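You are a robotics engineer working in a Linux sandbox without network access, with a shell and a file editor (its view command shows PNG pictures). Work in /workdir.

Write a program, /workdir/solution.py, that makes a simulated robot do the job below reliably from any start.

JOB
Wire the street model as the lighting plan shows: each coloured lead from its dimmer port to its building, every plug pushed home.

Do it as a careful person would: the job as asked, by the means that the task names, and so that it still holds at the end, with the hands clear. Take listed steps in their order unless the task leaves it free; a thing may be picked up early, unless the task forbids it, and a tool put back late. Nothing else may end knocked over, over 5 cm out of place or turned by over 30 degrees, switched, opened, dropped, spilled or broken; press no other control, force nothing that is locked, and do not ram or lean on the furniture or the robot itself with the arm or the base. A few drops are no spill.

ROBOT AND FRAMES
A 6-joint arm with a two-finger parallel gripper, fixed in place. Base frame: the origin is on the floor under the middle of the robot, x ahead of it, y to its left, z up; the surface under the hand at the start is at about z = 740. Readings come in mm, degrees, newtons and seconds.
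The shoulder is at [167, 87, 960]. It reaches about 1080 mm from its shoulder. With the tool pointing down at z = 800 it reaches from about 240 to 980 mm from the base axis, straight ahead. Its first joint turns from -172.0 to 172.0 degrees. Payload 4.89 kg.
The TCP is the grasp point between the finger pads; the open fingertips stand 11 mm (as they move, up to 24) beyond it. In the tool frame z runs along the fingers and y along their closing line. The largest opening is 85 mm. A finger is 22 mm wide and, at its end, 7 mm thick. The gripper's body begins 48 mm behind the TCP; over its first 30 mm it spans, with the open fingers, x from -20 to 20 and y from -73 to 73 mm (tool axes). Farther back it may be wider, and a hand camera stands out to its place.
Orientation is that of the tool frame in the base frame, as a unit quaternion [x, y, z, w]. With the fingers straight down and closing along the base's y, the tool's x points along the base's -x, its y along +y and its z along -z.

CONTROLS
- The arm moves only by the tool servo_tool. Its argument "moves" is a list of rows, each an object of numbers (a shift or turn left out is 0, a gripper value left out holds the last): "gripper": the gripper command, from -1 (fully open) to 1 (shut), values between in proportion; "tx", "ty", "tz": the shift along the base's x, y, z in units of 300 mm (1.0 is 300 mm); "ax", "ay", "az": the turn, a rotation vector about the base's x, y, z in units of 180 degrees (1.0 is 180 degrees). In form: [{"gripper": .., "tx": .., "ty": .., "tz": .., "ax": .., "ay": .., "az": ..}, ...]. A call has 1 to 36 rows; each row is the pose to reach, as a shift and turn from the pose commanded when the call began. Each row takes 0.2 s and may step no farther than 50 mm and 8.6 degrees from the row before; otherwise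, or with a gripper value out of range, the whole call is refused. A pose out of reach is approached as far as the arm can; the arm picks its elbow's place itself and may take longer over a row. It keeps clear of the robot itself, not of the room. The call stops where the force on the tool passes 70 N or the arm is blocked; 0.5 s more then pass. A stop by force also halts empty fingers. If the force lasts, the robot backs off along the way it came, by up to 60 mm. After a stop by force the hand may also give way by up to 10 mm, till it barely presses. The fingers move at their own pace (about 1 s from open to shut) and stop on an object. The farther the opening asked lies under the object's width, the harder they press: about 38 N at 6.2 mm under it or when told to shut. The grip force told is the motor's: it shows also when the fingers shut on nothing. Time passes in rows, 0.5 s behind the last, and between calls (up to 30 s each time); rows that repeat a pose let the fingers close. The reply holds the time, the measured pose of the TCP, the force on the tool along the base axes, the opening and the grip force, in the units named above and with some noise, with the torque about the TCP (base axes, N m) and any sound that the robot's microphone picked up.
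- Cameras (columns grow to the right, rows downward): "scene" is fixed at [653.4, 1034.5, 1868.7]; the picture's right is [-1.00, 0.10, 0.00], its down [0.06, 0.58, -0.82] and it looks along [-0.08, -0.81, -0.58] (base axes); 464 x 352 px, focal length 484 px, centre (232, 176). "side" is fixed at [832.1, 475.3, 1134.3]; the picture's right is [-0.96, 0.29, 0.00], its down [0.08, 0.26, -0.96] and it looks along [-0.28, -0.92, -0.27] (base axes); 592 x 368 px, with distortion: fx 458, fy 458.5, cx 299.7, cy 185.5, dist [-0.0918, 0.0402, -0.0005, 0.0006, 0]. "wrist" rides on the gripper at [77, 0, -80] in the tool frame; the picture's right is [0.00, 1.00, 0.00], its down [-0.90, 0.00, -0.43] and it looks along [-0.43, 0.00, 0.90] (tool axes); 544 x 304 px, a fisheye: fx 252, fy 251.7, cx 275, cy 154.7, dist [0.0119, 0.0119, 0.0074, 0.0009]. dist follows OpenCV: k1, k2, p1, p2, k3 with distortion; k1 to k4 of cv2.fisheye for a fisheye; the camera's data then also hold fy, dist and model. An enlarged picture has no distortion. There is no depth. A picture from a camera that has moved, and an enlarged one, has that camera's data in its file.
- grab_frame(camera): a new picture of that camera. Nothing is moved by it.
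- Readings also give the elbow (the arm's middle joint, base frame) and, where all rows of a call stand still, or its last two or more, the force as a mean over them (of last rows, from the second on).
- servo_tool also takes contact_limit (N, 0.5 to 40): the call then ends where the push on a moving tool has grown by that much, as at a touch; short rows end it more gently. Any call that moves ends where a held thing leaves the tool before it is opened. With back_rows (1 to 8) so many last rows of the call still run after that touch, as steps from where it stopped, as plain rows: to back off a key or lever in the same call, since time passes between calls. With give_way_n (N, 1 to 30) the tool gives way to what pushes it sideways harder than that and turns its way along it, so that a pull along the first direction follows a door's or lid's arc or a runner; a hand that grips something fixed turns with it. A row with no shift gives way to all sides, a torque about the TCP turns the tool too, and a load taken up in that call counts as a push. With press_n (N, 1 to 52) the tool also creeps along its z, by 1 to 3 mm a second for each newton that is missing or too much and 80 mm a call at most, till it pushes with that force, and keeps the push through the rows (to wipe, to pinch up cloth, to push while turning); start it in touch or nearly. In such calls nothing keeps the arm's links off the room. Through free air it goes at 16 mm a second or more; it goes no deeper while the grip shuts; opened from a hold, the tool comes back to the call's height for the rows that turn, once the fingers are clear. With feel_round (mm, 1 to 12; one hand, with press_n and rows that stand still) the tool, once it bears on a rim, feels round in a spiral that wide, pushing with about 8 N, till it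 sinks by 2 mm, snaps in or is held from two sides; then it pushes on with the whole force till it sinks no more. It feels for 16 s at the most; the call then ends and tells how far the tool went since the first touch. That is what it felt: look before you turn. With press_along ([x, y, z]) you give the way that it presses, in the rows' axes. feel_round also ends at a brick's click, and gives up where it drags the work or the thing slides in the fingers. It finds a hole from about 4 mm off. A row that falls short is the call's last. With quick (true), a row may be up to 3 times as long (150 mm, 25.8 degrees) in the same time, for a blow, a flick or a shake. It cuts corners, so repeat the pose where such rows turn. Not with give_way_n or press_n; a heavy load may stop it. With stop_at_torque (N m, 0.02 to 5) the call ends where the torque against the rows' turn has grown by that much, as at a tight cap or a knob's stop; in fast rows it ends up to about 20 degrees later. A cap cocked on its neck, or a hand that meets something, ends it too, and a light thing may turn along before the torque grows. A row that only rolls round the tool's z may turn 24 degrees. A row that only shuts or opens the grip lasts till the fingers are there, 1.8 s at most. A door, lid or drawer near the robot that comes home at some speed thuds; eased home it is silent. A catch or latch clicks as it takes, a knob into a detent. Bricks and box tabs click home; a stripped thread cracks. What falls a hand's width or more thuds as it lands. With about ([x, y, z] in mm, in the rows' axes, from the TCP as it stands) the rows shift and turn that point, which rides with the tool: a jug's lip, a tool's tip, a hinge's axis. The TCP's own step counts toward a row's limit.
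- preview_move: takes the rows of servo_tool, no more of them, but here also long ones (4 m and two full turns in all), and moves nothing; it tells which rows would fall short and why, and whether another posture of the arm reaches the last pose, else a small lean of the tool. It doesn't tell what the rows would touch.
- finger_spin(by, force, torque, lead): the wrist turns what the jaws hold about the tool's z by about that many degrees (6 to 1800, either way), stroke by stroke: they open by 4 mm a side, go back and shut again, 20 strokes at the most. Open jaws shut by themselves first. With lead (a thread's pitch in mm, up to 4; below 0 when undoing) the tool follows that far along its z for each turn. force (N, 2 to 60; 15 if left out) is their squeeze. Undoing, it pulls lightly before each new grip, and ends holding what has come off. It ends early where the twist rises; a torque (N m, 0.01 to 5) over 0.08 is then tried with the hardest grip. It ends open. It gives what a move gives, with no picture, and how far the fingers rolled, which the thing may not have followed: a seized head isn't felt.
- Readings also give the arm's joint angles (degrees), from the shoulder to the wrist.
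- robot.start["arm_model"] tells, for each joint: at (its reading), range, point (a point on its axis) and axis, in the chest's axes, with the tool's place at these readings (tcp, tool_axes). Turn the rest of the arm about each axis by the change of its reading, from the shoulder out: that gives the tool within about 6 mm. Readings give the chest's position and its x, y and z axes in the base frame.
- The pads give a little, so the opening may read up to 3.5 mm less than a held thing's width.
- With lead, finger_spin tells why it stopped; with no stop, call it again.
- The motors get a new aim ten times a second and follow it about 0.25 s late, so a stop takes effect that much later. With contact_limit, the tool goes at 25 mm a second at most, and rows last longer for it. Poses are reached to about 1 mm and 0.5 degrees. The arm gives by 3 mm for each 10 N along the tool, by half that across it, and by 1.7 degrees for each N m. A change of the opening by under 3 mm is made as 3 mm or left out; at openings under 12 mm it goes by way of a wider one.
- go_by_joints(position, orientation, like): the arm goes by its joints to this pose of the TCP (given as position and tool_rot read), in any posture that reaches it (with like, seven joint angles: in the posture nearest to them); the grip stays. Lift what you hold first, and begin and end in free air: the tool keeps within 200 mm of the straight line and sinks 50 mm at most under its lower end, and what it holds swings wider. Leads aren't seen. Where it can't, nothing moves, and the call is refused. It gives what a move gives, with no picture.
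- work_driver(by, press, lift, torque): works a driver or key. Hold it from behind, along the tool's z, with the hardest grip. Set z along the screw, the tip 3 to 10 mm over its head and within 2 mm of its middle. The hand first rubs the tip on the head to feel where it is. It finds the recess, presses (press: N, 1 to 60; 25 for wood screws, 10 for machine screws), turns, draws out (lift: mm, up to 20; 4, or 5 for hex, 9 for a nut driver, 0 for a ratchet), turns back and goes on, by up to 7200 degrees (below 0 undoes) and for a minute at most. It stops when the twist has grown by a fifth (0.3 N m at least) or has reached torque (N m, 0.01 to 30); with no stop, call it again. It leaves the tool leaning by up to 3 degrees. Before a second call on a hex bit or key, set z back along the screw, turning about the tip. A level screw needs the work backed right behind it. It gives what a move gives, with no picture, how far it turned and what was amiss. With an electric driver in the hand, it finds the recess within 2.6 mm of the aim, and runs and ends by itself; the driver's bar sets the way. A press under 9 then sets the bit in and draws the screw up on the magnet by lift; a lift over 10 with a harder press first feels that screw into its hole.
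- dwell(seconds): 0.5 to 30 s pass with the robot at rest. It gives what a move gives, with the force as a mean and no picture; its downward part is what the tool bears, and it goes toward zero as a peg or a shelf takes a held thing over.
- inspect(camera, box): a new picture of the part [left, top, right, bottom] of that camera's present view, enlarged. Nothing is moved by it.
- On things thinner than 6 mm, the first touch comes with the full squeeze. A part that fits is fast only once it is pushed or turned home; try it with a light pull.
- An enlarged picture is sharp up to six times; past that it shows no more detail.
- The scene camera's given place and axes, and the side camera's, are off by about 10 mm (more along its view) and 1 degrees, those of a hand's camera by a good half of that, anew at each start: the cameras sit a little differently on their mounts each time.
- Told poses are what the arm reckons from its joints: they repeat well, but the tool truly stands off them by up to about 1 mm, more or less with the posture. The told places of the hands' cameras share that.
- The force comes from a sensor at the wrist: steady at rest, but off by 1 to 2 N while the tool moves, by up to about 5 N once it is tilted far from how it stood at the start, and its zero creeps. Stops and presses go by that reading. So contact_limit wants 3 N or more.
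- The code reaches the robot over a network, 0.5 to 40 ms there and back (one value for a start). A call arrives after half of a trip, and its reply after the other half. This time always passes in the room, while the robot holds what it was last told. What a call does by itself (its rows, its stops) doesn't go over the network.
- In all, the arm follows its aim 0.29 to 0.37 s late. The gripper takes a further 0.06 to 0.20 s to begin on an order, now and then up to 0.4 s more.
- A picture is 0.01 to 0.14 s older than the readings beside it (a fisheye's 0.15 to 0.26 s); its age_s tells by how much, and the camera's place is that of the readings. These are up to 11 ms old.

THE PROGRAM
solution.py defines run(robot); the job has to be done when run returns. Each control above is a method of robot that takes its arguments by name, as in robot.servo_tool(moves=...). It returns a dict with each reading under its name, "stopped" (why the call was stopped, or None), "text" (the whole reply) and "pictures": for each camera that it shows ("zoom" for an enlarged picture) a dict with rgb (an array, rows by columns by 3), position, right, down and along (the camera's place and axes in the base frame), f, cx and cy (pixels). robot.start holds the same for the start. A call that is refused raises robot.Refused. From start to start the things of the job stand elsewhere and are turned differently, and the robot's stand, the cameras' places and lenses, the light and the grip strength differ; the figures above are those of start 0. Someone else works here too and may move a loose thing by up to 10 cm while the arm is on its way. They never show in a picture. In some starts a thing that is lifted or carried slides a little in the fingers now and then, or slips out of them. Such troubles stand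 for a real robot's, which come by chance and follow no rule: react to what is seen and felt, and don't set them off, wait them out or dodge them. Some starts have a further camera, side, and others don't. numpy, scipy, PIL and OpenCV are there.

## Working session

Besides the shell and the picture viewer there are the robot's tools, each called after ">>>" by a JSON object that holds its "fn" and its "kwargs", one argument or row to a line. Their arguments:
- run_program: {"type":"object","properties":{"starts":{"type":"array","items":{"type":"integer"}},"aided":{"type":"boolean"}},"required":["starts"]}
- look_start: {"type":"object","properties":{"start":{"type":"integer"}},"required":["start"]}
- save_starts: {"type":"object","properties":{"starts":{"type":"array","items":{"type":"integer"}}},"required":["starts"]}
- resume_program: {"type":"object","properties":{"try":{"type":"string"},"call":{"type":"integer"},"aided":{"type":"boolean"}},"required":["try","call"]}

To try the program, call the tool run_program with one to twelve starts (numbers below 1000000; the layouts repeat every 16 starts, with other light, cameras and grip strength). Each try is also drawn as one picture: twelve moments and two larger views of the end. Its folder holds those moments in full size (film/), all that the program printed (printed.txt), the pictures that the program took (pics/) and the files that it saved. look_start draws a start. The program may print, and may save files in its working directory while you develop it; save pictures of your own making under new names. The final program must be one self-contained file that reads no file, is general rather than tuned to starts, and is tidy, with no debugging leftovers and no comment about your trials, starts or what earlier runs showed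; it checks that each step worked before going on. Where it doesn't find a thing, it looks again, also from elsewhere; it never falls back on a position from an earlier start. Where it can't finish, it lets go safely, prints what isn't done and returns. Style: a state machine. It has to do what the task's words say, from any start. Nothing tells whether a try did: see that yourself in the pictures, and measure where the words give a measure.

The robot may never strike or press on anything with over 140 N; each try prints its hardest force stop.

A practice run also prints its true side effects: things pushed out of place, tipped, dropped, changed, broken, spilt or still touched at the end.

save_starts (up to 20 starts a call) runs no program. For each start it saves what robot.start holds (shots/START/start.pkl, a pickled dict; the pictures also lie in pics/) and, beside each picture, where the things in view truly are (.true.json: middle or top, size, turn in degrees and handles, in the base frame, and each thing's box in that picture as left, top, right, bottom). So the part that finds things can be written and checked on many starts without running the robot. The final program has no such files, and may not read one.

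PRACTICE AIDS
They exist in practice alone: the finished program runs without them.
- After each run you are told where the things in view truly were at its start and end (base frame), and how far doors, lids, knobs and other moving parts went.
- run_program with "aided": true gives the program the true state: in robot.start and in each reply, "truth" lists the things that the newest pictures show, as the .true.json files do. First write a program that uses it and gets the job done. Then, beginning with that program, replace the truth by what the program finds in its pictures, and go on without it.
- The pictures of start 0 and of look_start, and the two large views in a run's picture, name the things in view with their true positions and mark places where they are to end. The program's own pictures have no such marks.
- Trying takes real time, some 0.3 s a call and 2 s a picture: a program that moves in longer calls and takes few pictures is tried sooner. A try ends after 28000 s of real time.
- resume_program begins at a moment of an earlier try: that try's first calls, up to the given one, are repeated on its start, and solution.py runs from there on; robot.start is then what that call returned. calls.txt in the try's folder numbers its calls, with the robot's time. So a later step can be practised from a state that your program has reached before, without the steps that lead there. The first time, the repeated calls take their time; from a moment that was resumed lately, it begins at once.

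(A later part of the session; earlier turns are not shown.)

```bash
cd /workdir && wc -l dev/p*.py dev/t_debug.py && cat dev/p0_head.py dev/p5_arm.py
```

```text
  163 dev/p0_head.py
   88 dev/p1_model.py
   40 dev/p2_colour.py
   97 dev/p3_plan.py
  200 dev/p4_leads.py
  219 dev/p5_arm.py
  162 dev/p6_room.py
  378 dev/p7_job.py
   81 dev/t_debug.py
 1428 total
"""Wires the street model as its lighting plan shows.

The program is a state machine (class Job). Everything is measured with the wrist camera:
the model's sockets, which also calibrate the camera, the plan, and the leads.

Lengths are in mm, angles in degrees. Most work is done in the model's frame: the origin is
on the table under the dimmer's middle port, x points into the sockets, y to the left, z up.
"""
import copy
import itertools
import math
from collections import Counter
from dataclasses import dataclass

import cv2
import numpy as np
from scipy import ndimage
from scipy.optimize import least_squares, linear_sum_assignment
from scipy.spatial.transform import Rotation

# The street model.
TABLE_Z = 740.0
TABLE = np.array([(-170.0, -650.0), (530.0, 650.0)])
SOCKET_Y = np.array([243.0, 185.0, 127.0, 72.0, 36.0, 0.0, -36.0, -72.0, -127.0, -185.0])
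SOCKET_Z = 37.7
PORTS = (3, 4, 5, 6, 7)
BUILDINGS = (0, 1, 2, 8, 9)
DIMMER_TOP = 68.0
MODEL_BOXES = (((0, 98, 0), (130, 272, 67)), ((0, -90, 0), (90, 90, 69)),
               ((0, -215, 0), (130, -98, 67)), ((60, 102, 60), (126, 272, 135)),
               ((60, -155, 60), (126, -100, 120)), ((60, -210, 60), (126, -160, 150)))

# The leads. A plug's place is the middle of its body; its axis points to the pin.
COLOURS = ("red", "blue", "yellow", "green", "white")
PLUG_R = 7.0
BODY = 15.0
PIN = 24.5
BOOT = 25.0
BOOT_R = 3.8
CORD_R = 2.0
CORD_LENGTH = 430.0

UP = np.array([0.0, 0.0, 1.0])


def unit(v):
    return v / (np.linalg.norm(v, axis=-1, keepdims=True) + 1e-12)


def heading(yaw):
    return np.array([math.cos(math.radians(yaw)), math.sin(math.radians(yaw)), 0.0])


def yaw_of(v):
    return math.degrees(math.atan2(v[1], v[0]))


def wrap(angle):
    return (angle + 180.0) % 360.0 - 180.0


def turn(axis, angle):
    return Rotation.from_euler(axis, angle, degrees=True).as_matrix()


def tool_axes(yaw, pitch):
    """Fingers down and leaning forward by pitch, the camera behind them, facing along yaw."""
    return turn("z", yaw) @ turn("y", -pitch) @ np.diag([-1.0, 1.0, -1.0])


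def disc(radius):
    n = 2 * int(round(radius)) + 1
    return cv2.getStructuringElement(cv2.MORPH_ELLIPSE, (n, n))


class Frame:
    """An upright frame, given in the robot's base frame."""

    def __init__(self, origin, yaw):
        self.origin = np.array(origin, float)
        self.yaw = float(yaw)
        self.axes = turn("z", yaw)

    def to_base(self, points):
        return np.asarray(points, float) @ self.axes.T + self.origin

    def from_base(self, points):
        return (np.asarray(points, float) - self.origin) @ self.axes


class Solid:
    """An upright box between two corners, which are given in a frame of its own."""

    def __init__(self, low, high, frame=Frame((0, 0, 0), 0)):
        self.low, self.high, self.frame = np.array(low, float), np.array(high, float), frame

    def corners(self, margin=0.0):
        return self.frame.to_base(list(itertools.product(*zip(self.low - margin, self.high + margin))))

    def distance(self, points):
        local = self.frame.from_base(points)
        return np.linalg.norm(np.maximum(np.maximum(self.low - local, local - self.high), 0), axis=-1)


class View:
    """A picture with its camera."""

    def __init__(self, data):
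        self.rgb = np.ascontiguousarray(data["rgb"])
        self.place = np.array(data["position"], float)
        self.axes = Rotation.from_matrix([data["right"], data["down"], data["along"]]).as_matrix()
        self.focal = np.array([data["f"], data.get("fy", data["f"])], float)
        self.centre = np.array([data["cx"], data["cy"]], float)
        self.fisheye = np.array(data["dist"], float) if data.get("model") == "fisheye" else None
        self.size = np.array(self.rgb.shape[1::-1])

    def corrected(self, mount):
        """The same picture from a camera that sits off its told place by mount (shift, turn)."""
        view = copy.copy(self)
        view.place = self.place + mount[:3] @ self.axes
        view.axes = Rotation.from_rotvec(mount[3:], degrees=True).as_matrix().T @ self.axes
        return view

    def seen_in(self, frame):
        view = copy.copy(self)
        view.place = frame.from_base(self.place)
        view.axes = self.axes @ frame.axes
        return view

    def project(self, points):
        q = (np.asarray(points, float) - self.place) @ self.axes.T
        if self.fisheye is None:
            flat = q[..., :2] / np.maximum(q[..., 2:], 1e-3)
        else:
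            radius = np.hypot(q[..., 0], q[..., 1]) + 1e-9
            angle = np.arctan2(radius, q[..., 2])
            bent = angle * np.polyval([*self.fisheye[::-1], 1.0], angle ** 2)
            flat = q[..., :2] * (bent / radius)[..., None]
        return self.centre + self.focal * flat

    def ray(self, pixels):
        """Directions through pixels of an enlarged (undistorted) picture."""
        flat = (np.asarray(pixels, float) - self.centre) / self.focal
        return unit(np.concatenate([flat, np.ones_like(flat[..., :1])], -1) @ self.axes)

    def shows(self, points, margin=2):
        pixels = self.project(points)
        return np.all((pixels > margin) & (pixels < self.size - margin), axis=-1)

    def sample(self, points, image=None):
        return sample(self.rgb if image is None else image, self.project(points))


def sample(image, pixels):
    pixels = np.clip(pixels - 0.5, -1e4, 1e4).astype(np.float32)
    return cv2.remap(image, pixels[..., 0], pixels[..., 1], cv2.INTER_LINEAR,
                     borderMode=cv2.BORDER_REPLICATE)


def plane(corner, across, down, columns, rows):
    """The points of a grid: picture columns step by across, rows by down."""
    return (np.asarray(corner, float) + np.arange(columns)[None, :, None] * np.asarray(across)
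            + np.arange(rows)[:, None, None] * np.asarray(down))


# ---------------------------------------------------------------- the arm

TIP = 23.5
CAMERA_AT = np.array([77.0, 0.0, -80.0 - TIP])
CLEAR_SIGHT = 16.0
GIVE_PER_N = 0.3


class Trouble(Exception):
    """A step didn't work."""


@dataclass(frozen=True)
class Pose:
    """The point between the shut fingertips, and how the hand faces and leans."""
    point: np.ndarray
    yaw: float
    pitch: float

    @property
    def axes(self):
        return tool_axes(self.yaw, self.pitch)

    @property
    def vector(self):
        return np.r_[self.point, self.yaw, self.pitch]

    def shifted(self, by):
        return Pose(self.point + by, self.yaw, self.pitch)

    def at_height(self, z):
        return self.shifted((z - self.point[2]) * UP)


def sight_pose(target, distance, yaw, tilt):
    """The pose that sees target from a distance, looking along yaw and tilt off the vertical."""
    sight = heading(yaw) * math.sin(math.radians(tilt)) - UP * math.cos(math.radians(tilt))
    pitch = tilt - CLEAR_SIGHT
    return Pose(target - distance * sight - tool_axes(yaw, pitch) @ CAMERA_AT, yaw, pitch)


class Arm:
    """Moves the hand and takes pictures, all in the frame that it is given."""

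    def __init__(self, robot):
        self.robot = robot
        self.frame = Frame((0.0, 0.0, TABLE_Z), 0.0)
        self.mount = np.zeros(6)
        self.reading = robot.start
        self.aim_tcp, self.aim_axes = self.measured_tool()
        model = robot.start["arm_model"]
        points = np.array(model["point"], float)
        sideways = np.array(model["axis"][1], float)
        flat = points - np.outer(points @ sideways, sideways)
        self.shoulder = np.array(robot.start["chest position"], float) + points[0]
        self.side_offset = float((points[5] - points[0]) @ sideways)
        self.span = np.linalg.norm(flat[3] - flat[1]) + np.linalg.norm(flat[4] - flat[3])
        self.wrist_link, self.hand_length = abs(np.array(model["axis"])[5:] @ (model["tcp"] - points[5]))
        self.wrist_lens = View(robot.start["pictures"]["wrist"])

    def measured_tool(self):
        return (np.array(self.reading["position"], float),
                Rotation.from_quat(self.reading["tool_rot"]).as_matrix())

    def as_pose(self, tcp, axes):
        point = self.frame.from_base(tcp + TIP * axes[:, 2])
        axes = self.frame.axes.T @ axes
        yaw = self.unwound(point, yaw_of(axes[:, 1]) - 90.0)
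        return Pose(point, yaw, math.degrees(math.atan2(axes[:, 2] @ heading(yaw), -axes[2, 2])))

    def as_tool(self, pose):
        axes = self.frame.axes @ pose.axes
        return self.frame.to_base(pose.point) - TIP * axes[:, 2], axes

    @property
    def pose(self):
        """The pose that was last asked for."""
        return self.as_pose(self.aim_tcp, self.aim_axes)

    @property
    def measured(self):
        return self.as_pose(*self.measured_tool())

    @property
    def gap(self):
        return self.reading["finger_gap"]

    @property
    def force(self):
        return np.array(self.reading["wrist_force"]) @ self.frame.axes

    def outward(self, point):
        """The yaw of the arm's plane when the hand is at point."""
        reach = self.frame.to_base(point) - self.shoulder
        lean = math.asin(min(self.side_offset / max(np.hypot(*reach[:2]), 1.0), 1.0))
        return yaw_of(reach) - math.degrees(lean) - self.frame.yaw

    def unwound(self, point, yaw):
        """The same yaw, counted as the last joint has it."""
        return self.outward(point) + wrap(yaw - self.outward(point))

    def reaches(self, pose, spare=12.0):
        tcp, axes = self.as_tool(pose)
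        wrist = tcp - self.hand_length * axes[:, 2]
        outward = self.outward(self.frame.from_base(wrist))
        sideways = heading(outward + self.frame.yaw + 90.0)
        link = unit(np.cross(axes[:, 2], sideways))
        stretch = np.linalg.norm(wrist - self.side_offset * sideways - self.wrist_link * link
                                 - self.shoulder)
        return (230.0 < stretch < self.span - spare and np.hypot(*tcp[:2]) > 300.0
                and abs(wrap(pose.yaw - outward)) < 162.0 and abs(outward + self.frame.yaw) < 103.0)

    def path_through(self, poses, times):
        """The poses at these times (0 to 1) on the straight ways from each pose to the next."""
        knots, stamps = self.schedule(poses)
        rows = [np.interp(np.asarray(times) * stamps[-1], stamps, column) for column in knots.T]
        return [Pose(row[:3], row[3], row[4]) for row in np.transpose(rows)]

    def schedule(self, poses):
        """The poses as vectors, and the seconds after which each is reached at full speed."""
        knots = np.array([Pose(p.point, self.unwound(p.point, p.yaw), p.pitch).vector for p in poses])
        steps = np.diff(knots, axis=0)
        times = np.maximum(np.linalg.norm(steps[:, :3], axis=1) / 200.0,
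                           np.hypot(steps[:, 3], steps[:, 4]) / 36.0)
        return knots, np.r_[0.0, np.cumsum(times + 1e-6)]

    def move(self, *poses, pace=1.0, opening=None, rest=1):
        """Goes smoothly through poses in free air."""
        poses = (self.pose, *poses)
        duration = self.schedule(poses)[1][-1] / pace
        calls = math.ceil(duration / 5.4)
        count = math.ceil(duration / calls / 0.2)
        speeds = np.convolve(np.ones(count), np.ones(min(5, count)))
        for part in range(calls):
            path = self.path_through(poses, (part + np.cumsum(speeds) / speeds.sum()) / calls)
            stopped = self.follow(path + path[-1:] * (rest if part == calls - 1 else 0), opening)
            if stopped:
                raise Trouble(f"the arm was stopped: {stopped}")
        if np.linalg.norm(self.measured_tool()[0] - self.aim_tcp) > 2.5:
            self.aim_tcp, self.aim_axes = self.measured_tool()
            self.follow([poses[-1]] * (rest + 1))

    def move_exactly(self, pose):
        """Goes to pose, and then makes up for what the joints fell short."""
        self.move(pose, pace=0.5)
        self.follow([self.pose.shifted(pose.point - self.measured.point)] * 2)

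    def feel(self, by, step, limit):
        """Shifts the hand in short steps. Returns whether it was stopped on the way."""
        count = math.ceil(np.linalg.norm(by) / step)
        return bool(self.follow([self.pose.shifted(by * (k + 1) / count) for k in range(count)],
                                contact_limit=limit))

    def ease_off(self, free_force):
        """Gives way until the hand feels no more force than it did in free air."""
        for _ in range(4):
            load = self.force - free_force
            if np.linalg.norm(load) < 2.5:
                break
            self.follow([self.pose.shifted(GIVE_PER_N * load * (1.0, 0.5, 1.0))] * 2)
        self.aim_tcp, self.aim_axes = self.measured_tool()

    def rows(self, path):
        rows = []
        for tcp, axes in map(self.as_tool, path):
            shift = (tcp - self.aim_tcp) / 300.0
            twist = Rotation.from_matrix(axes @ self.aim_axes.T).as_rotvec() / math.pi
            rows.append(dict(zip(("tx", "ty", "tz", "ax", "ay", "az"), map(float, [*shift, *twist]))))
        return rows

    def follow(self, path, opening=None, **options):
        """One call of the servo. Returns why it ended early or fell short, or None."""
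        rows = self.rows(path)
        if opening is not None:
            rows[0]["gripper"] = self.grip_command(opening)
        self.reading = self.robot.servo_tool(moves=rows, **options)
        stopped = self.reading["stopped"] or ("out of reach" if "out of reach" in self.reading["text"] else None)
        self.aim_tcp, self.aim_axes = self.measured_tool() if stopped else self.as_tool(path[-1])
        return stopped

    def heard_snap(self):
        return "snap" in self.reading["text"] or "click" in self.reading["text"]

    @staticmethod
    def grip_command(opening):
        return float(np.clip(1.0 - opening / 42.5, -1.0, 1.0))

    def grip(self, opening):
        self.reading = self.robot.servo_tool(moves=[{"gripper": self.grip_command(opening)}])
        return self.gap

    def told_view(self, box):
        return View(self.robot.inspect(camera="wrist", box=[int(round(b)) for b in box])["pictures"]["zoom"])

    def placed(self, view):
        """A view as the robot told it, brought to where the camera truly was."""
        return view.corrected(self.mount).seen_in(self.frame)

    def wide_view(self):
        return View(self.robot.grab_frame(camera="wrist")["pictures"]["wrist"])

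    def lens(self):
        """The wrist camera's whole view as it stands, without a new picture."""
        tcp, axes = self.measured_tool()
        start_axes = Rotation.from_quat(self.robot.start["tool_rot"]).as_matrix()
        view = copy.copy(self.wrist_lens)
        view.place = tcp + axes @ start_axes.T @ (view.place - self.robot.start["position"])
        view.axes = view.axes @ start_axes @ axes.T
        return self.placed(view)

    def picture_of(self, points):
        """An enlarged picture that takes in these points."""
        lens = self.lens()
        pixels = lens.project(points).reshape(-1, 2)
        low = np.clip(pixels.min(0), 0, lens.size - 50)
        high = np.clip(pixels.max(0), low + 50, lens.size)
        return self.placed(self.told_view([*low, *high]))
```

```bash
cd /workdir && cat dev/p6_room.py dev/p4_leads.py
```

```text
# ---------------------------------------------------------------- room for the hand

OPENING = 25.0
FINGER_HALF_WIDTH = 11.0
FINGER_THICKNESS = 7.0
GRIP_BEHIND = 3.0


def hand_outline():
    """Points on the slightly open gripper and its camera, in tool axes from the fingertips."""
    half = OPENING / 2
    levels = np.array([(0, 11, half + 7), (37, 11, half + 14), (48, 20, half + 31), (92, 20, 66),
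                       (112, 20, 66)])
    square = np.array([(u, v) for u in np.linspace(-1, 1, 5) for v in np.linspace(-1, 1, 9)
                       if max(abs(u), abs(v)) == 1])
    ring = np.array([heading(angle)[:2] for angle in range(0, 360, 24)])
    slices = [(square * [np.interp(h, levels[:, 0], levels[:, k]) for k in (1, 2)], h)
              for h in range(0, 113, 8)]
    slices += [(ring * (42 if h < 230 else 62), h) for h in range(95, 300, 15)]
    slices += [(square * (24, 24) + CAMERA_AT[:2], -CAMERA_AT[2] + h) for h in (-14, 5, 24)]
    return np.vstack([np.c_[outline, np.full(len(outline), -h)] for outline, h in slices])


HAND = hand_outline()


@dataclass(frozen=True)
class Hold:
    """Where a plug sits in the hand (tool axes), and the pitch that makes it level."""
    offset: np.ndarray
    pitch: float

    @staticmethod
    def of(plug, pose):
        offset = (plug.centre - pose.point) @ pose.axes * (1.0, 0.0, 1.0)
        return Hold(offset, pose.pitch - math.degrees(math.asin(plug.axis[2])))

    def pose_for(self, centre, yaw=0.0):
        return Pose(centre - tool_axes(yaw, self.pitch) @ self.offset, yaw, self.pitch)

    def centre(self, pose):
        return pose.point + pose.axes @ self.offset


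def plug_pose(plug, pitch, floor=1.2):
    """The pose that takes a plug by its body, as deep in the fingers as the floor allows."""
    grip = plug.centre - GRIP_BEHIND * plug.axis
    fingers = tool_axes(yaw_of(plug.axis), pitch)[:, 2]
    lowest = floor + FINGER_HALF_WIDTH * abs(math.sin(math.radians(pitch)))
    depth = min((grip[2] - lowest) / -fingers[2], PLUG_R)
    return Pose(grip + depth * fingers, yaw_of(plug.axis), pitch)


class Room:
    """What the hand has to keep clear of, and the poses and ways that do so."""

    def __init__(self, arm):
        self.arm = arm
        self.model = [Solid(*box) for box in MODEL_BOXES]
        self.card = Solid((135, -400, 0), (450, 400, 270))
        self.filled = {}

    @property
    def solids(self):
        plugs = [Solid((-BODY - BOOT, SOCKET_Y[k] - PLUG_R, SOCKET_Z - PLUG_R),
                       (0, SOCKET_Y[k] + PLUG_R, SOCKET_Z + PLUG_R)) for k in self.filled]
        return [*self.model, *plugs, self.card]

    def clearance(self, pose):
        """The hand's distance from the nearest thing; the loose card is given a wider berth."""
        points = pose.point + HAND @ pose.axes.T
        return min(solid.distance(points).min() - 15.0 * (solid is self.card) for solid in self.solids)

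    def over(self, pose, height):
        """The pose raised to a height, and drawn in toward the robot as far as its reach needs."""
        raised = pose.at_height(max(height, pose.point[2]))
        inward = -heading(self.arm.outward(pose.point))
        return next(filter(self.arm.reaches, (raised.shifted(pull * inward) for pull in range(0, 300, 15))),
                    raised)

    def passable(self, poses):
        least = min(10.0, self.clearance(poses[0]) - 1.0, self.clearance(poses[-1]) - 1.0)
        count = math.ceil(self.arm.schedule(poses)[1][-1] / 0.1)
        return all(self.arm.reaches(pose, 2.0) and self.clearance(pose) >= least
                   for pose in self.arm.path_through(poses, (np.arange(count) + 1) / count))

    def route(self, start, goal, lowest=75.0):
        """The poses of a clear way from start to goal, or None."""
        for height in (lowest, 190.0, 300.0):
            for first, second in ((height, height), (height, lowest), (lowest, height)):
                way = [self.over(start, first), self.over(goal, second), goal]
                if self.passable([start, *way]):
                    return way
        return None

    def go(self, goal, lowest=75.0, **options):
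        way = self.route(self.arm.pose, goal, lowest)
        if way is None:
            raise Trouble("there is no clear way for the hand")
        self.arm.move(*way, **options)

    def close_sights(self, point, yaw):
        """The poses that see a point from nearby, with their costs, the cheapest first."""
        options = [(abs(turned) + tilt, sight_pose(point, distance, yaw + turned, tilt))
                   for turned in (0, -35, 35, -70, 70) for tilt, distance in ((22, 200), (36, 230))]
        return [(cost, pose) for cost, pose in options
                if self.arm.reaches(pose) and self.clearance(pose) > 10.0]

    def sight_pair(self, point, yaw):
        """Two poses that see a point from nearby, from either side of yaw if they can; or None."""
        options = self.close_sights(point, yaw)

        def baseline(pair):
            first, second = (pose.point + pose.axes @ CAMERA_AT for _, pose in pair)
            return abs((first - second) @ heading(yaw + 90))

        pairs = [pair for pair in itertools.combinations(options, 2) if baseline(pair) > 35.0]
        if not pairs:
            return None
        best = max(pairs, key=lambda pair: min(baseline(pair), 80.0) - 0.2 * (pair[0][0] + pair[1][0]))
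        return [pose for _, pose in best]

    def can_take(self, pose, margin):
        """Whether the hand can come down to a pose on the table."""
        return (self.arm.reaches(pose, 8.0 + margin) and self.arm.reaches(pose.at_height(35.0))
                and self.clearance(pose) > margin and self.passable([pose, self.over(pose, 190.0)]))

    def plug_grasp(self, survey, colour, plug, margin):
        """The pose that takes a plug, or None if the fingers or the hand have no room there.

        Where cords lie beside the plug, the fingertips stay above them.
        """
        place = survey.at_height(plug.centre - GRIP_BEHIND * plug.axis, MAP[0, 0, 2])
        yaw, tilt = yaw_of(plug.axis), math.degrees(math.asin(plug.axis[2]))
        beside = (PLUG_R + 5, OPENING / 2 + FINGER_THICKNESS + 1)
        covered = patch(survey.leads(but=colour), place, yaw, BODY - 2, (0, 4)).sum() > 10
        if covered or patch(survey.bodies, place, yaw, FINGER_HALF_WIDTH, beside).sum() > 20:
            return None
        if (patch(survey.leads(but=colour), place, yaw, FINGER_HALF_WIDTH + 1, (0, beside[1])).sum() > 8
                or patch(survey.masks[colour], place, yaw, FINGER_HALF_WIDTH, beside).sum() > 25):
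            poses = [plug_pose(plug, np.clip(0.0, tilt - 5.0, tilt + 25.0), 2 * CORD_R + 0.4)]
        else:
            poses = [plug_pose(plug, np.clip(lean, tilt - 5.0, tilt + 25.0)) for lean in (5.0, 0.0, 14.0)]
        return next((pose for pose in poses if self.can_take(pose, margin)), None)

    def cord_grasp(self, survey, colour, places, directions, margin):
        """The pose that pinches the cord at the first of these places that has room, or None."""
        others, outer = survey.leads(but=colour), OPENING / 2 + FINGER_THICKNESS + 2
        for place, direction in zip(places, directions):
            yaw = yaw_of(direction)
            if (inside_table(place) < 20.0
                    or patch(others, place, yaw, FINGER_HALF_WIDTH + 2, (0, outer)).any()
                    or patch(survey.bodies, place, yaw, FINGER_HALF_WIDTH + 15, (0, outer)).any()
                    or patch(survey.masks[colour], place, yaw, FINGER_HALF_WIDTH, (9, outer)).any()):
                continue
            for facing in sorted((yaw, yaw + 180.0), key=lambda y: abs(wrap(y - self.arm.outward(place)))):
                pose = Pose(place * (1, 1, 0), facing, 0.0)
                if self.can_take(pose, margin):
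                    return pose
        return None


# ---------------------------------------------------------------- finding the leads

MAP = plane((340.0, 660.0, 4.0), (0, -1, 0), (-1, 0, 0), 1320, 580).astype(np.float32)


def map_pixels(points):
    return (MAP[0, 0, :2] - np.asarray(points)[..., :2])[..., ::-1] + 0.5


def map_places(mask):
    return MAP[mask].astype(float)


def inside_table(points):
    """How far points lie inside the table's edge."""
    return np.minimum(points[..., :2] - TABLE[0], TABLE[1] - points[..., :2]).min(-1)


@dataclass(frozen=True)
class Plug:
    centre: np.ndarray
    axis: np.ndarray

    def miss(self, origin, rays):
        """By how much each ray passes the body and the boot, and where along the plug."""
        depths = rays @ (self.centre - origin)
        points = origin - self.centre + rays[:, None] * (depths[:, None] + np.arange(-26, 26, 0.5))[..., None]
        along = points @ self.axis
        off = np.linalg.norm(points - along[..., None] * self.axis, axis=-1)
        boot = np.interp(along, (-BOOT, -BODY), (CORD_R + 0.6, BOOT_R))
        gaps = np.minimum(np.maximum(abs(along) - BODY, off - PLUG_R),
                          np.maximum(abs(along + BODY) - (BOOT - BODY), off - boot))
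        nearest = np.arange(len(rays)), gaps.argmin(1)
        return gaps[nearest], along[nearest]


def plug_pattern(yaw):
    """Weights that add up to 1.5 over a plug seen from above, and those of its body alone."""
    local = plane((34, 34, 0), (0, -1, 0), (-1, 0, 0), 69, 69) @ turn("z", yaw)
    along, off = local[..., 0], abs(local[..., 1])
    body = (abs(along) < BODY - 0.5) & (off < PLUG_R - 0.5)
    beside = (abs(along) < BOOT) & (off > PLUG_R + 1.5) & (off < PLUG_R + 4)
    tail = (along < -BODY - 1) & (along > -BOOT - 5) & (off < 2.5)
    ahead = (along > BODY + 1) & (along < BOOT + 5) & (off < PLUG_R)
    shoulders = (along < -BODY - 1.5) & (along > -BOOT) & (off > BOOT_R + 1) & (off < PLUG_R + 1)
    weights = ((body, 1.0), (tail, 0.5), (beside, -0.3), (ahead, -0.4), (shoulders, -0.2))
    return sum(zone * weight / zone.sum() for zone, weight in weights).astype(np.float32), body


PLUG_PATTERNS = {yaw: plug_pattern(yaw) for yaw in range(-180, 180, 4)}


def table_grey(view, seen):
    """The table's colour in a picture, from the places of the map that it shows."""
    places = MAP[::4, ::4][seen[::4, ::4]]
    places = places[inside_table(places) > 5]
    return np.median(view.sample(places[None, :30000])[0], axis=0).astype(np.float32)


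def unhidden(view, solids):
    """Which places of the map a picture shows, with none of the solids in the way."""
    clear = np.ones(view.rgb.shape[:2], np.uint8)
    for solid in solids:
        outline = cv2.convexHull(np.clip(view.project(solid.corners(3.0)), -2e4, 2e4).astype(np.int32))
        cv2.fillConvexPoly(clear, outline, 0)
    return view.shows(MAP) & (view.sample(MAP, clear) > 0)


class Survey:
    """Where each colour lies on the table, as masks with one pixel to the mm."""

    def __init__(self, views, solids):
        self.masks = {colour: np.zeros(MAP.shape[:2], bool) for colour in COLOURS}
        self.seen = np.zeros(MAP.shape[:2], bool)
        self.camera = views[0].place
        for view in views:
            seen = unhidden(view, solids)
            self.grey = table_grey(view, seen)
            window = ndimage.find_objects(seen.astype(int))[0]
            scaled = view.sample(MAP[window]) / self.grey
            on_table = seen[window] & (inside_table(MAP[window]) > 3)
            shade = np.clip(100 * np.where(on_table, scaled.mean(2), 1.0), 70, 250).astype(np.uint8)
            scaled *= 100.0 / cv2.medianBlur(shade, 61)[..., None]
            for colour, mask in self.masks.items():
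                mask[window] |= (tint(scaled, colour) > 0.42) & seen[window]
            self.seen |= seen
        for colour, mask in self.masks.items():
            self.masks[colour] = np.any([np.zeros_like(mask), *parts(mask, 40)], axis=0)
        self.bodies = np.any([grown(depth_in(mask) > 5.0, 5) for mask in self.masks.values()], axis=0)

    def at_height(self, point, height):
        """The point at another height that the camera sees in line with this one."""
        return point + (self.camera - point) * (height - point[2]) / (self.camera[2] - point[2])

    def leads(self, but=None):
        return np.any([mask for colour, mask in self.masks.items() if colour != but], axis=0)

    def pieces(self, colour):
        """Into how many pieces the things over a lead cut it."""
        return len(parts(self.masks[colour], 150))

    def plugs(self, colour):
        mask, found = self.masks[colour].astype(np.float32), []
        for _ in range(4):
            depth = depth_in(mask)
            row, column = np.unravel_index(depth.argmax(), depth.shape)
            if depth.max() < 5.0 or len(found) == 2:
                break
            crop = cv2.getRectSubPix(mask, (101, 101), (float(column), float(row)))
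            scores = {yaw: cv2.minMaxLoc(cv2.matchTemplate(crop, pattern, cv2.TM_CCORR))
                      for yaw, (pattern, _) in PLUG_PATTERNS.items()}
            yaw = max(scores, key=lambda y: scores[y][1])
            _, score, _, (left, top) = scores[yaw]
            centre = MAP[row, column] - np.array([top - 16.0, left - 16.0, 0.0])
            if score > 1.0:
                found.append(Plug(self.at_height(centre, PLUG_R), heading(yaw)))
            ends = map_pixels(centre + np.outer((-10, 10), heading(yaw))).astype(int)
            cv2.line(mask, ends[0], ends[1], 0.0, 15)
        return found

    def cord(self, colour):
        """Places along the middle of a lead's cord, and the cord's direction at each."""
        depth = depth_in(self.masks[colour])
        ridge = (depth > 0.9) & (depth > ndimage.maximum_filter(depth, 3) - 0.3) & ~grown(depth > 4.2, 12)
        places = map_places(ridge)
        directions = []
        for place in places:
            near = places[np.linalg.norm(places - place, axis=1) < 12]
            directions.append(np.linalg.svd(near - near.mean(0))[2][0])
        return places, np.reshape(directions, (-1, 3))


def patch(mask, centre, yaw, along, across):
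    """The values of a mask round centre, at these distances along yaw and to both sides of it."""
    places = (centre + np.arange(-along, along + 1)[:, None, None] * heading(yaw)
              + np.r_[np.arange(*across), -np.arange(*across)][None, :, None] * heading(yaw + 90))
    return sample(mask.astype(np.uint8), map_pixels(places)) > 0


def sighted_plug(surveys, colour, rough):
    """The plug that two close surveys show near a rough place, at the height where they agree."""
    found = [min(survey.plugs(colour), key=lambda p: np.linalg.norm(p.centre - rough), default=None)
             for survey in surveys]
    if any(plug is None or np.linalg.norm(plug.centre - rough) > 30.0 for plug in found):
        return None
    pairs = [[survey.at_height(plug.centre, height) for survey, plug in zip(surveys, found)]
             for height in np.arange(PLUG_R, 50.0)]
    return Plug(np.mean(min(pairs, key=lambda pair: np.linalg.norm(pair[0] - pair[1])), axis=0), found[0].axis)


def fit_plug(views, greys, colour, guess):
    """Fits a plug to its outline in close pictures. Returns None where it doesn't fit."""
    outlines = []
    for view, grey in zip(views, greys):
        amount = cv2.GaussianBlur(tint(view.rgb / grey, colour).astype(np.float32), (0, 0), 1.5)
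        inner = view.sample(guess.centre + np.arange(-10, 11)[None, :, None] * guess.axis, amount)
        contours, _ = cv2.findContours((amount > 0.3 * np.median(inner)).astype(np.uint8),
                                       cv2.RETR_LIST, cv2.CHAIN_APPROX_NONE)
        outlines.append((view.place, view.ray(np.vstack([np.zeros((1, 1, 2)), *contours])[::3, 0] + 0.5)))

    def plug_at(x):
        return Plug(x[:3], turn("z", x[3]) @ turn("y", -x[4])[:, 0])

    def close_to(plug, origin, rays, band):
        gaps, along = plug.miss(origin, rays)
        return origin, rays[(abs(gaps) < band) & (along > 2.0 - BOOT)]

    # The unknowns are the place, the yaw, the tilt and how much too wide the outline is. At first
    # the plug is held level at the guessed height.
    x = np.r_[guess.centre, yaw_of(guess.axis), 0.0, 0.0]
    for band, flatness in ((7.0, 3.0), (4.0, 0.3), (1.5, 0.1)):
        edges = [close_to(plug_at(x), *outline, band) for outline in outlines]
        if min(len(rays) for _, rays in edges) < 30:
            return None
        fit = least_squares(
            lambda x: np.concatenate([soft(plug_at(x).miss(*edge)[0] - x[5], band / 5.0) for edge in edges]
                                     + [flatness * np.array([x[2] - guess.centre[2], x[4] / 4.0, 3.0 * x[5]])]),
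            x, x_scale=(1, 1, 1, 3, 3, 0.3), max_nfev=30)
        x = fit.x
    if np.median(abs(fit.fun)) > 0.35 or x[2] < PLUG_R - 2.5:
        return None
    if x[2] < PLUG_R + 1.3 and abs(x[4]) < 3.0:
        x[2], x[4] = PLUG_R, 0.0
    return plug_at(x)


def soft(errors, scale):
    """Errors with those beyond scale counting ever less."""
    return np.sign(errors) * scale * np.sqrt(np.log1p((errors / scale) ** 2))


def plug_gap(view, grey, colour, socket):
    """How far the plug in a socket stands out from home, seen from above; None without a plug."""
    step = 0.25
    grid = plane((0, SOCKET_Y[socket] + 10, SOCKET_Z), (0, -step, 0), (-step, 0, 0), 81, 220)
    width = (tint(view.sample(grid) / grey, colour) > 0.35).sum(1) * step
    body = parts(width[:, None] > PLUG_R + BOOT_R, int(BODY / step))
    return float((np.flatnonzero(body[0])[-1] + 1) * step - 2 * BODY) if body else None
```

```bash
cd /workdir && cat dev/p7_job.py
```

```text
# ---------------------------------------------------------------- the job

# Places on the table to search, as (x, y, half of the side).
ZONES = {"right": (50.0, -400.0, 270.0), "left": (50.0, 430.0, 270.0), "front": (-60.0, 20.0, 270.0)}
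# Where to measure the sockets from, as (y, yaw, tilt).
SOCKET_SIGHTS = ((0, 0, 50), (0, 35, 50), (185, 0, 50), (185, -30, 30), (0, 0, 25), (0, -35, 50),
                 (-155, 0, 50), (-155, 30, 30))
FORWARD = heading(0.0)
# A held plug is carried at this height and this far in front of the model. The lead's other plug
# follows on the same track, which keeps it on the table, clear of the model and of the edge.
CARRY_HEIGHT = 95.0
TRACK_X = -95.0
# How far the other plug stays behind when a lead is drawn tail first, and when it is drawn open.
TAIL_LAG = 85.0
OPEN_LAG = 270.0
MOST_SETBACKS = 10


def beside_model(y, distance):
    """The nearest y on the same side that is at least a distance beyond the end of the model."""
    left, right = MODEL_BOXES[0][1][1], MODEL_BOXES[2][0][1]
    return max(y, left + distance) if y > (left + right) / 2 else min(y, right - distance)


class Job:
    """The state machine: each state is a method that returns the next one, or None at the end."""

    def __init__(self, robot):
        self.arm = Arm(robot)
        self.room = Room(self.arm)
        self.names = {}
        self.wiring = {}
        self.setbacks = Counter()
        self.zones = list(ZONES.values())
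        self.survey = None
        self.colour = None
        self.plug = None
        self.other_end = None
        self.pinch = None
        self.parked = None
        self.hold = None
        self.socket = None

    def run(self):
        state = self.find_model
        while state:
            try:
                state = state()
            except (Trouble, self.arm.robot.Refused) as trouble:
                print(f"{state.__name__}: {trouble}")
                self.setbacks[self.colour] += 1
                state = self.recover if state != self.recover else self.finish

    def empty_sockets(self, colour):
        return [socket for socket in self.wiring[colour] if socket not in self.room.filled]

    def wanted(self):
        """The leads to go on with: one that is plugged in at one end only, or else all the rest."""
        left = [c for c in self.wiring if self.empty_sockets(c) and self.setbacks[c] < MOST_SETBACKS]
        return [c for c in left if len(self.empty_sockets(c)) == 1] or left

    # ---- learning the scene

    def find_model(self):
        arm = self.arm
        arm.frame, arm.mount = Frame((0.0, 0.0, TABLE_Z), 0.0), np.zeros(6)
        ahead = float(np.clip(yaw_of(arm.pose.point), -50.0, 50.0))
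        others = sorted((-60.0, -20.0, 20.0, 60.0), key=lambda azimuth: abs(azimuth - ahead))
        for azimuth in [ahead, *others][self.setbacks[None]:]:
            arm.move(self.room.over(arm.pose, 320.0),
                     Pose(540.0 * heading(azimuth) + 480.0 * UP, azimuth, 0.0), opening=85.0, rest=2)
            frame, score = find_dimmer(arm.wide_view())
            if score > 0.62:
                arm.frame = frame
                return self.measure_model
        return self.finish

    def measure_model(self):
        """Finds the sockets from several sides, which also tells how the camera sits."""
        arm, sightings, views = self.arm, [], []
        for y, yaw, tilt in SOCKET_SIGHTS:
            pose = sight_pose(np.array([0.0, y, SOCKET_Z]), 220.0, yaw, tilt)
            arm.move(*([] if views else [pose.at_height(400.0)]), pose, rest=3)
            views.append(arm.told_view((125, 4, 425, 304)))
            view = arm.placed(views[-1])
            holes = [find_hole(view, place, 15.0 if len(views) < 3 else 7.0) for place in socket_places()]
            sightings += [(views[-1], k, view.project(hole)) for k, hole in enumerate(holes) if hole is not None]
            if len(sightings) < 2 * len(views):
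                raise Trouble("the sockets aren't where the dimmer seemed to be")
            arm.frame, arm.mount, misfit = fit_model(sightings, arm.frame)
        if misfit > 1.5 or len({k for _, k, _ in sightings}) < len(SOCKET_Y):
            raise Trouble("the sockets don't fit the model")
        square_on = {y: view for (y, yaw, tilt), view in zip(SOCKET_SIGHTS, views) if (yaw, tilt) == (0, 50)}
        for socket in BUILDINGS:
            nearest = min(square_on, key=lambda y: abs(y - SOCKET_Y[socket]))
            self.names[socket] = name_on_model(arm.placed(square_on[nearest]), socket)
        return self.read_plan

    def read_plan(self):
        for y, half_width, yaw in ((0, 370, 0), (120, 300, 0), (-120, 300, 0), (0, 420, 20), (0, 420, -20)):
            self.room.go(sight_pose(np.array([310.0, y, 160.0]), 520.0, yaw, 56.0), rest=2)
            found = read_plan(self.arm.picture_of(
                [(290, y + side, z) for side in (-half_width, half_width) for z in (0, 280)]), self.names)
            if found:
                card, self.wiring = found
                self.room.card = Solid(*CARD_BOX, card)
                return self.choose
        raise Trouble("the plan can't be read")

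    # ---- looking at the leads

    def look_at_zone(self, zone, yaw):
        x, y, half = zone
        target = np.array([x, y, 0.0])
        poses = (sight_pose(target, max(2 * half, 420.0), yaw, tilt) for tilt in range(15, 60, 5))
        pose = next((p for p in poses if self.arm.reaches(p) and self.room.clearance(p) > 15.0), None)
        if pose is None:
            return None
        self.room.go(pose, lowest=120.0, opening=OPENING, rest=2)
        square = np.array([(a, b, 0.0) for a in (-1, 1) for b in (-1, 1)])
        tiles = target + (square[:, None] + 1.1 * square) * half / 2 if half > 200 else [target + square * half]
        return Survey([self.arm.picture_of(tile) for tile in tiles], self.room.solids)

    def look_closely(self, point, pose):
        self.room.go(pose, opening=OPENING, rest=3)
        view = self.arm.picture_of([point + 65.0 * heading(a) for a in range(0, 360, 45)])
        return view, Survey([view], self.room.solids)

    def choose(self):
        """Looks for the next plug to take, or else for a cord by which to move one."""
        wanted = self.wanted()
        if not wanted:
            return self.verify
        if len(self.empty_sockets(wanted[0])) == 1:
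            self.colour = wanted[0]
            return self.find_other_end
        for yaw, zone in itertools.product((0.0, 30.0, -30.0), self.zones):
            self.survey = self.look_at_zone(zone, yaw)
            state = self.survey and self.plan_step(wanted)
            if state:
                self.zones.sort(key=lambda z: abs(z[1] - zone[1]))
                return state
        print(f"no way to take the {' or '.join(wanted)} lead")
        self.setbacks.update({colour: MOST_SETBACKS for colour in wanted})
        return self.choose

    def takeable(self, colour, plugs):
        """The one of these plugs that the hand has the most room for, or None."""
        grasps = [(self.room.plug_grasp(self.survey, colour, plug, 8.0), plug) for plug in plugs]
        grasps = [(pose, plug) for pose, plug in grasps if pose and self.room.sight_pair(plug.centre, pose.yaw)]
        return max(grasps, default=(None, None),
                   key=lambda g: min(self.room.clearance(g[0]), 20.0) + 5.0 * g[0].pitch * (g[0].pitch < 6)
                   - 0.01 * abs(g[1].centre[1]))[1]

    def plan_step(self, wanted):
        """Takes the uppermost leads first, and among them those nearest to the dimmer."""
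        survey, steps = self.survey, []
        for colour in (c for c in wanted if survey.masks[c].sum() > 1400):
            plugs = survey.plugs(colour)
            plug = self.takeable(colour, plugs) if self.setbacks[colour] % 4 < 3 else None
            rank = (plug is None, survey.pieces(colour) > 1, abs(map_places(survey.masks[colour])[:, 1].mean()))
            steps.append((rank, colour, plugs, plug))
        for _, colour, plugs, plug in sorted(steps, key=lambda step: step[0]):
            self.pinch = None if plug else self.choose_pinch(colour, plugs)
            if plug or self.pinch:
                self.colour, self.plug, self.socket = colour, plug, self.wiring[colour][0]
                self.other_end = next((p for p in plugs if p is not plug), plug)
                return self.pick if plug else self.shift
        return None

    def find_other_end(self):
        """Looks for the loose plug of a lead that is plugged in at its other end."""
        colour = self.colour
        self.socket, = self.empty_sockets(colour)
        self.other_end = None
        zones = [] if self.parked is None else [(-40.0, self.parked, 190.0)]
        for zone in zones + [ZONES["front"], ZONES["right"], ZONES["left"]]:
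            self.survey = self.look_at_zone(zone, 0.0)
            plugs = self.survey.plugs(colour) if self.survey else []
            if plugs:
                self.other_end, self.plug = plugs[0], self.takeable(colour, plugs)
                break
        if self.other_end and self.plug and self.setbacks[colour] % 4 < 3:
            return self.pick
        return self.unplug

    # ---- moving a lead by its cord

    def choose_pinch(self, colour, plugs):
        """A pose on the cord, as near to its middle as there is room, and where the plugs lie."""
        places, directions = self.survey.cord(colour)
        ends = np.mean([p.centre for p in plugs] or [places[np.argmax(places[:, 0])]], axis=0)
        order = np.argsort(-np.linalg.norm(places - ends, axis=1))[::3]
        pose = self.room.cord_grasp(self.survey, colour, places[order], directions[order], 7.0)
        return pose and (pose, places[order[0]], ends)

    def shift(self):
        """Pinches a loose lead's cord and lays the lead down well beside the model."""
        arm, room, colour = self.arm, self.room, self.colour
        rough, bend, ends = self.pinch
        self.setbacks[colour] += 1
        sights = room.close_sights(rough.point, rough.yaw)
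        if not sights:
            raise Trouble(f"the {colour} cord can't be seen from nearby")
        _, close = self.look_closely(rough.point, sights[0][1])
        places, directions = close.cord(colour)
        distances = np.linalg.norm(places - rough.point, axis=1)
        order = [k for k in np.argsort(distances)[::2] if distances[k] < 40.0]
        pose = room.cord_grasp(close, colour, places[order], directions[order], 4.0)
        if pose is None:
            raise Trouble(f"the {colour} cord can't be pinched where it was seen")
        room.go(pose.at_height(25.0))
        free_force = arm.force
        if arm.feel(-20.0 * UP, 4.0, 6.0) or not arm.feel(-9.0 * UP, 0.7, 4.0):
            raise Trouble("the fingertips didn't find the table beside the cord")
        arm.ease_off(free_force)
        if not 1.0 < arm.grip(0.0) < 5.0:
            raise Trouble(f"the {colour} cord isn't between the fingers")

        turned = -yaw_of(ends - bend) if arm.reaches(Pose(pose.point, pose.yaw - yaw_of(ends - bend), 0.0)) else 0.0
        new_bend = np.array([-135.0, beside_model(bend[1], 130.0), 0.0])
        end = Pose((new_bend + turn("z", turned) @ (pose.point - bend)) * (1, 1, 0) + 8.0 * UP, pose.yaw + turned, 0.0)
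        arm.move(room.over(pose, 130.0), pace=0.5)
        room.go(room.over(end.shifted(50.0 * FORWARD), 130.0), pace=0.5)
        arm.move(end.shifted(30.0 * FORWARD).at_height(40.0), end, pace=0.4)
        arm.grip(OPENING)
        return self.choose

    # ---- plugging in

    def pick(self):
        arm, room, colour, rough = self.arm, self.room, self.colour, self.plug
        sights = sorted(room.sight_pair(rough.centre, yaw_of(rough.axis)), key=lambda p: abs(wrap(p.yaw - arm.pose.yaw)))
        views, surveys = zip(*[self.look_closely(rough.centre, pose) for pose in sights])
        plug = sighted_plug(surveys, colour, rough.centre)
        plug = plug and fit_plug(views, [survey.grey for survey in surveys], colour, plug)
        poses = [plug and room.plug_grasp(survey, colour, plug, 4.0) for survey in surveys]
        if not all(poses):
            raise Trouble(f"the {colour} plug can't be taken where it was seen")
        self.take(plug, max(poses, key=lambda pose: pose.point[2]))
        arm.move(room.over(arm.pose, CARRY_HEIGHT), pace=0.5)
        self.check_held()
        return self.tow if len(self.empty_sockets(colour)) == 2 else self.carry

    def take(self, plug, pose):
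        arm = self.arm
        self.room.go(pose.shifted(20.0 * UP), opening=OPENING)
        arm.move_exactly(pose.shifted(20.0 * UP))
        if arm.feel(-20.0 * UP, 3.0, 6.0) and arm.measured.point[2] > pose.point[2] + 1.5:
            raise Trouble(f"the fingers met something over the {self.colour} plug")
        arm.grip(0.0)
        self.hold = Hold.of(plug, arm.measured)
        self.check_held()

    def holds_plug(self):
        return self.hold is not None and abs(self.arm.gap - 2 * PLUG_R) < 1.8

    def check_held(self):
        if not self.holds_plug():
            raise Trouble(f"the {self.colour} plug isn't between the fingers")

    def tow(self):
        """Draws the lead tail first, till its other plug is clear of the model's front corner."""
        trailing = self.other_end.centre * (1, 1, 0)
        stage = np.array([-35.0, beside_model(trailing[1], 115.0 + 30.0 * min(self.setbacks[self.colour], 3)), 0.0])
        way = unit(stage - trailing)
        yaw = float(np.clip(yaw_of(-way), -45.0, 45.0))
        apart = np.clip((self.plug.centre - trailing) @ heading(yaw_of(self.plug.axis) + 90.0), -45.0, 45.0)
        goal = stage + TAIL_LAG * way + apart * heading(yaw + 90.0) + CARRY_HEIGHT * UP
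        goal[0] = np.clip(goal[0], TRACK_X - 30.0, TRACK_X)
        self.room.go(self.room.over(Pose(goal, yaw, self.hold.pitch), CARRY_HEIGHT), CARRY_HEIGHT, pace=0.5)
        self.check_held()
        port = SOCKET_Y[self.socket]
        self.parked = port + np.clip(stage[1] - port, -OPEN_LAG, OPEN_LAG)
        return self.carry

    def at_socket(self, distance):
        """The pose that has the held plug's middle at a distance in front of its socket."""
        return self.hold.pose_for(socket_places()[self.socket] - distance * FORWARD)

    def carry(self):
        """Comes to the socket along the track, so that the cord stays off the other plugs."""
        arm, room = self.arm, self.room
        if arm.pose.point[0] > TRACK_X + 10.0:
            room.go(arm.pose.shifted((TRACK_X - arm.pose.point[0]) * FORWARD), CARRY_HEIGHT, pace=0.5)
        room.go(self.at_socket(-TRACK_X).at_height(CARRY_HEIGHT), CARRY_HEIGHT, pace=0.5)
        arm.move(self.at_socket(60.0).at_height(70.0), self.at_socket(PIN + 12.0), pace=0.5)
        self.check_held()
        return self.plug_in

    def plug_in(self):
        arm = self.arm
        arm.move_exactly(self.at_socket(PIN + 5.0))
        free_force = arm.force
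        arm.feel((PIN + 5.0 - BODY + 7.0) * FORWARD, 1.5, 24.0)
        home = arm.heard_snap()
        if not home:
            arm.follow([arm.pose] * 3, press_n=40.0, feel_round=5.0,
                       press_along=list(map(float, arm.frame.axes @ FORWARD)))
            home = arm.heard_snap()
        arm.ease_off(free_force)
        if not home:
            arm.move(self.at_socket(PIN + 15.0), pace=0.2)
            raise Trouble(f"the {self.colour} plug didn't go home")
        arm.grip(OPENING)
        self.hold = None
        self.room.filled[self.socket] = self.colour
        arm.move(arm.pose.at_height(110.0), pace=0.6)
        return self.check_plug

    def gaps(self, sockets):
        """How far the plugs in these sockets stand out, seen from above (None for no plug)."""
        y = SOCKET_Y[list(sockets)]
        self.room.go(sight_pose(np.array([-30.0, y.mean(), SOCKET_Z]), 290.0, 0.0, 5.0), rest=3)
        view = self.arm.picture_of([(x, side, SOCKET_Z) for x in (-110, 10) for side in (y.min() - 40, y.max() + 40)])
        grey = table_grey(view, unhidden(view, self.room.solids))
        return {k: plug_gap(view, grey, self.room.filled[k], k) for k in sockets}

    def check_plug(self):
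        return self.mend(self.gaps([self.socket])) or self.choose

    def verify(self):
        for group in (BUILDINGS[:3], PORTS, BUILDINGS[3:]):
            sockets = [k for k in group if k in self.room.filled]
            state = sockets and self.mend(self.gaps(sockets))
            if state:
                return state
        return self.finish

    def mend(self, gaps):
        """The state that deals with the first plug that isn't home, or None."""
        for socket, gap in gaps.items():
            colour = self.room.filled[socket]
            if (gap is None or gap > 3.0) and self.setbacks[colour] < MOST_SETBACKS:
                print(f"the {colour} plug isn't home")
                self.setbacks[colour] += 1
                self.colour, self.socket = self.room.filled.pop(socket), socket
                if gap is None:
                    return self.choose
                self.plug = Plug(socket_places()[socket] - (BODY + gap) * FORWARD, FORWARD)
                return self.press_home
        return None

    def press_home(self):
        self.take(self.plug, plug_pose(self.plug, 5.0))
        return self.plug_in

    def unplug(self):
        raise SystemExit

    # ---- ending

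    def recover(self):
        """Lays down whatever is held and lifts the hand, ready for another attempt."""
        arm, room = self.arm, self.room
        if not self.wiring:
            return self.find_model if self.setbacks[None] < 4 else self.finish
        arm.ease_off(np.zeros(3))
        if self.holds_plug() and arm.pose.point[2] > 15.0:
            raise SystemExit
        self.hold = None
        arm.grip(OPENING)
        arm.move(room.over(arm.pose, 120.0), pace=0.5)
        return self.choose

    def finish(self):
        if not self.wiring:
            print("not done: the model or its plan wasn't found, so nothing is wired")
        for colour in self.wiring:
            if self.empty_sockets(colour):
                print(f"not done: {len(self.empty_sockets(colour))} of the {colour} lead's plugs aren't in")
        return None


def run(robot):
    Job(robot).run()
```

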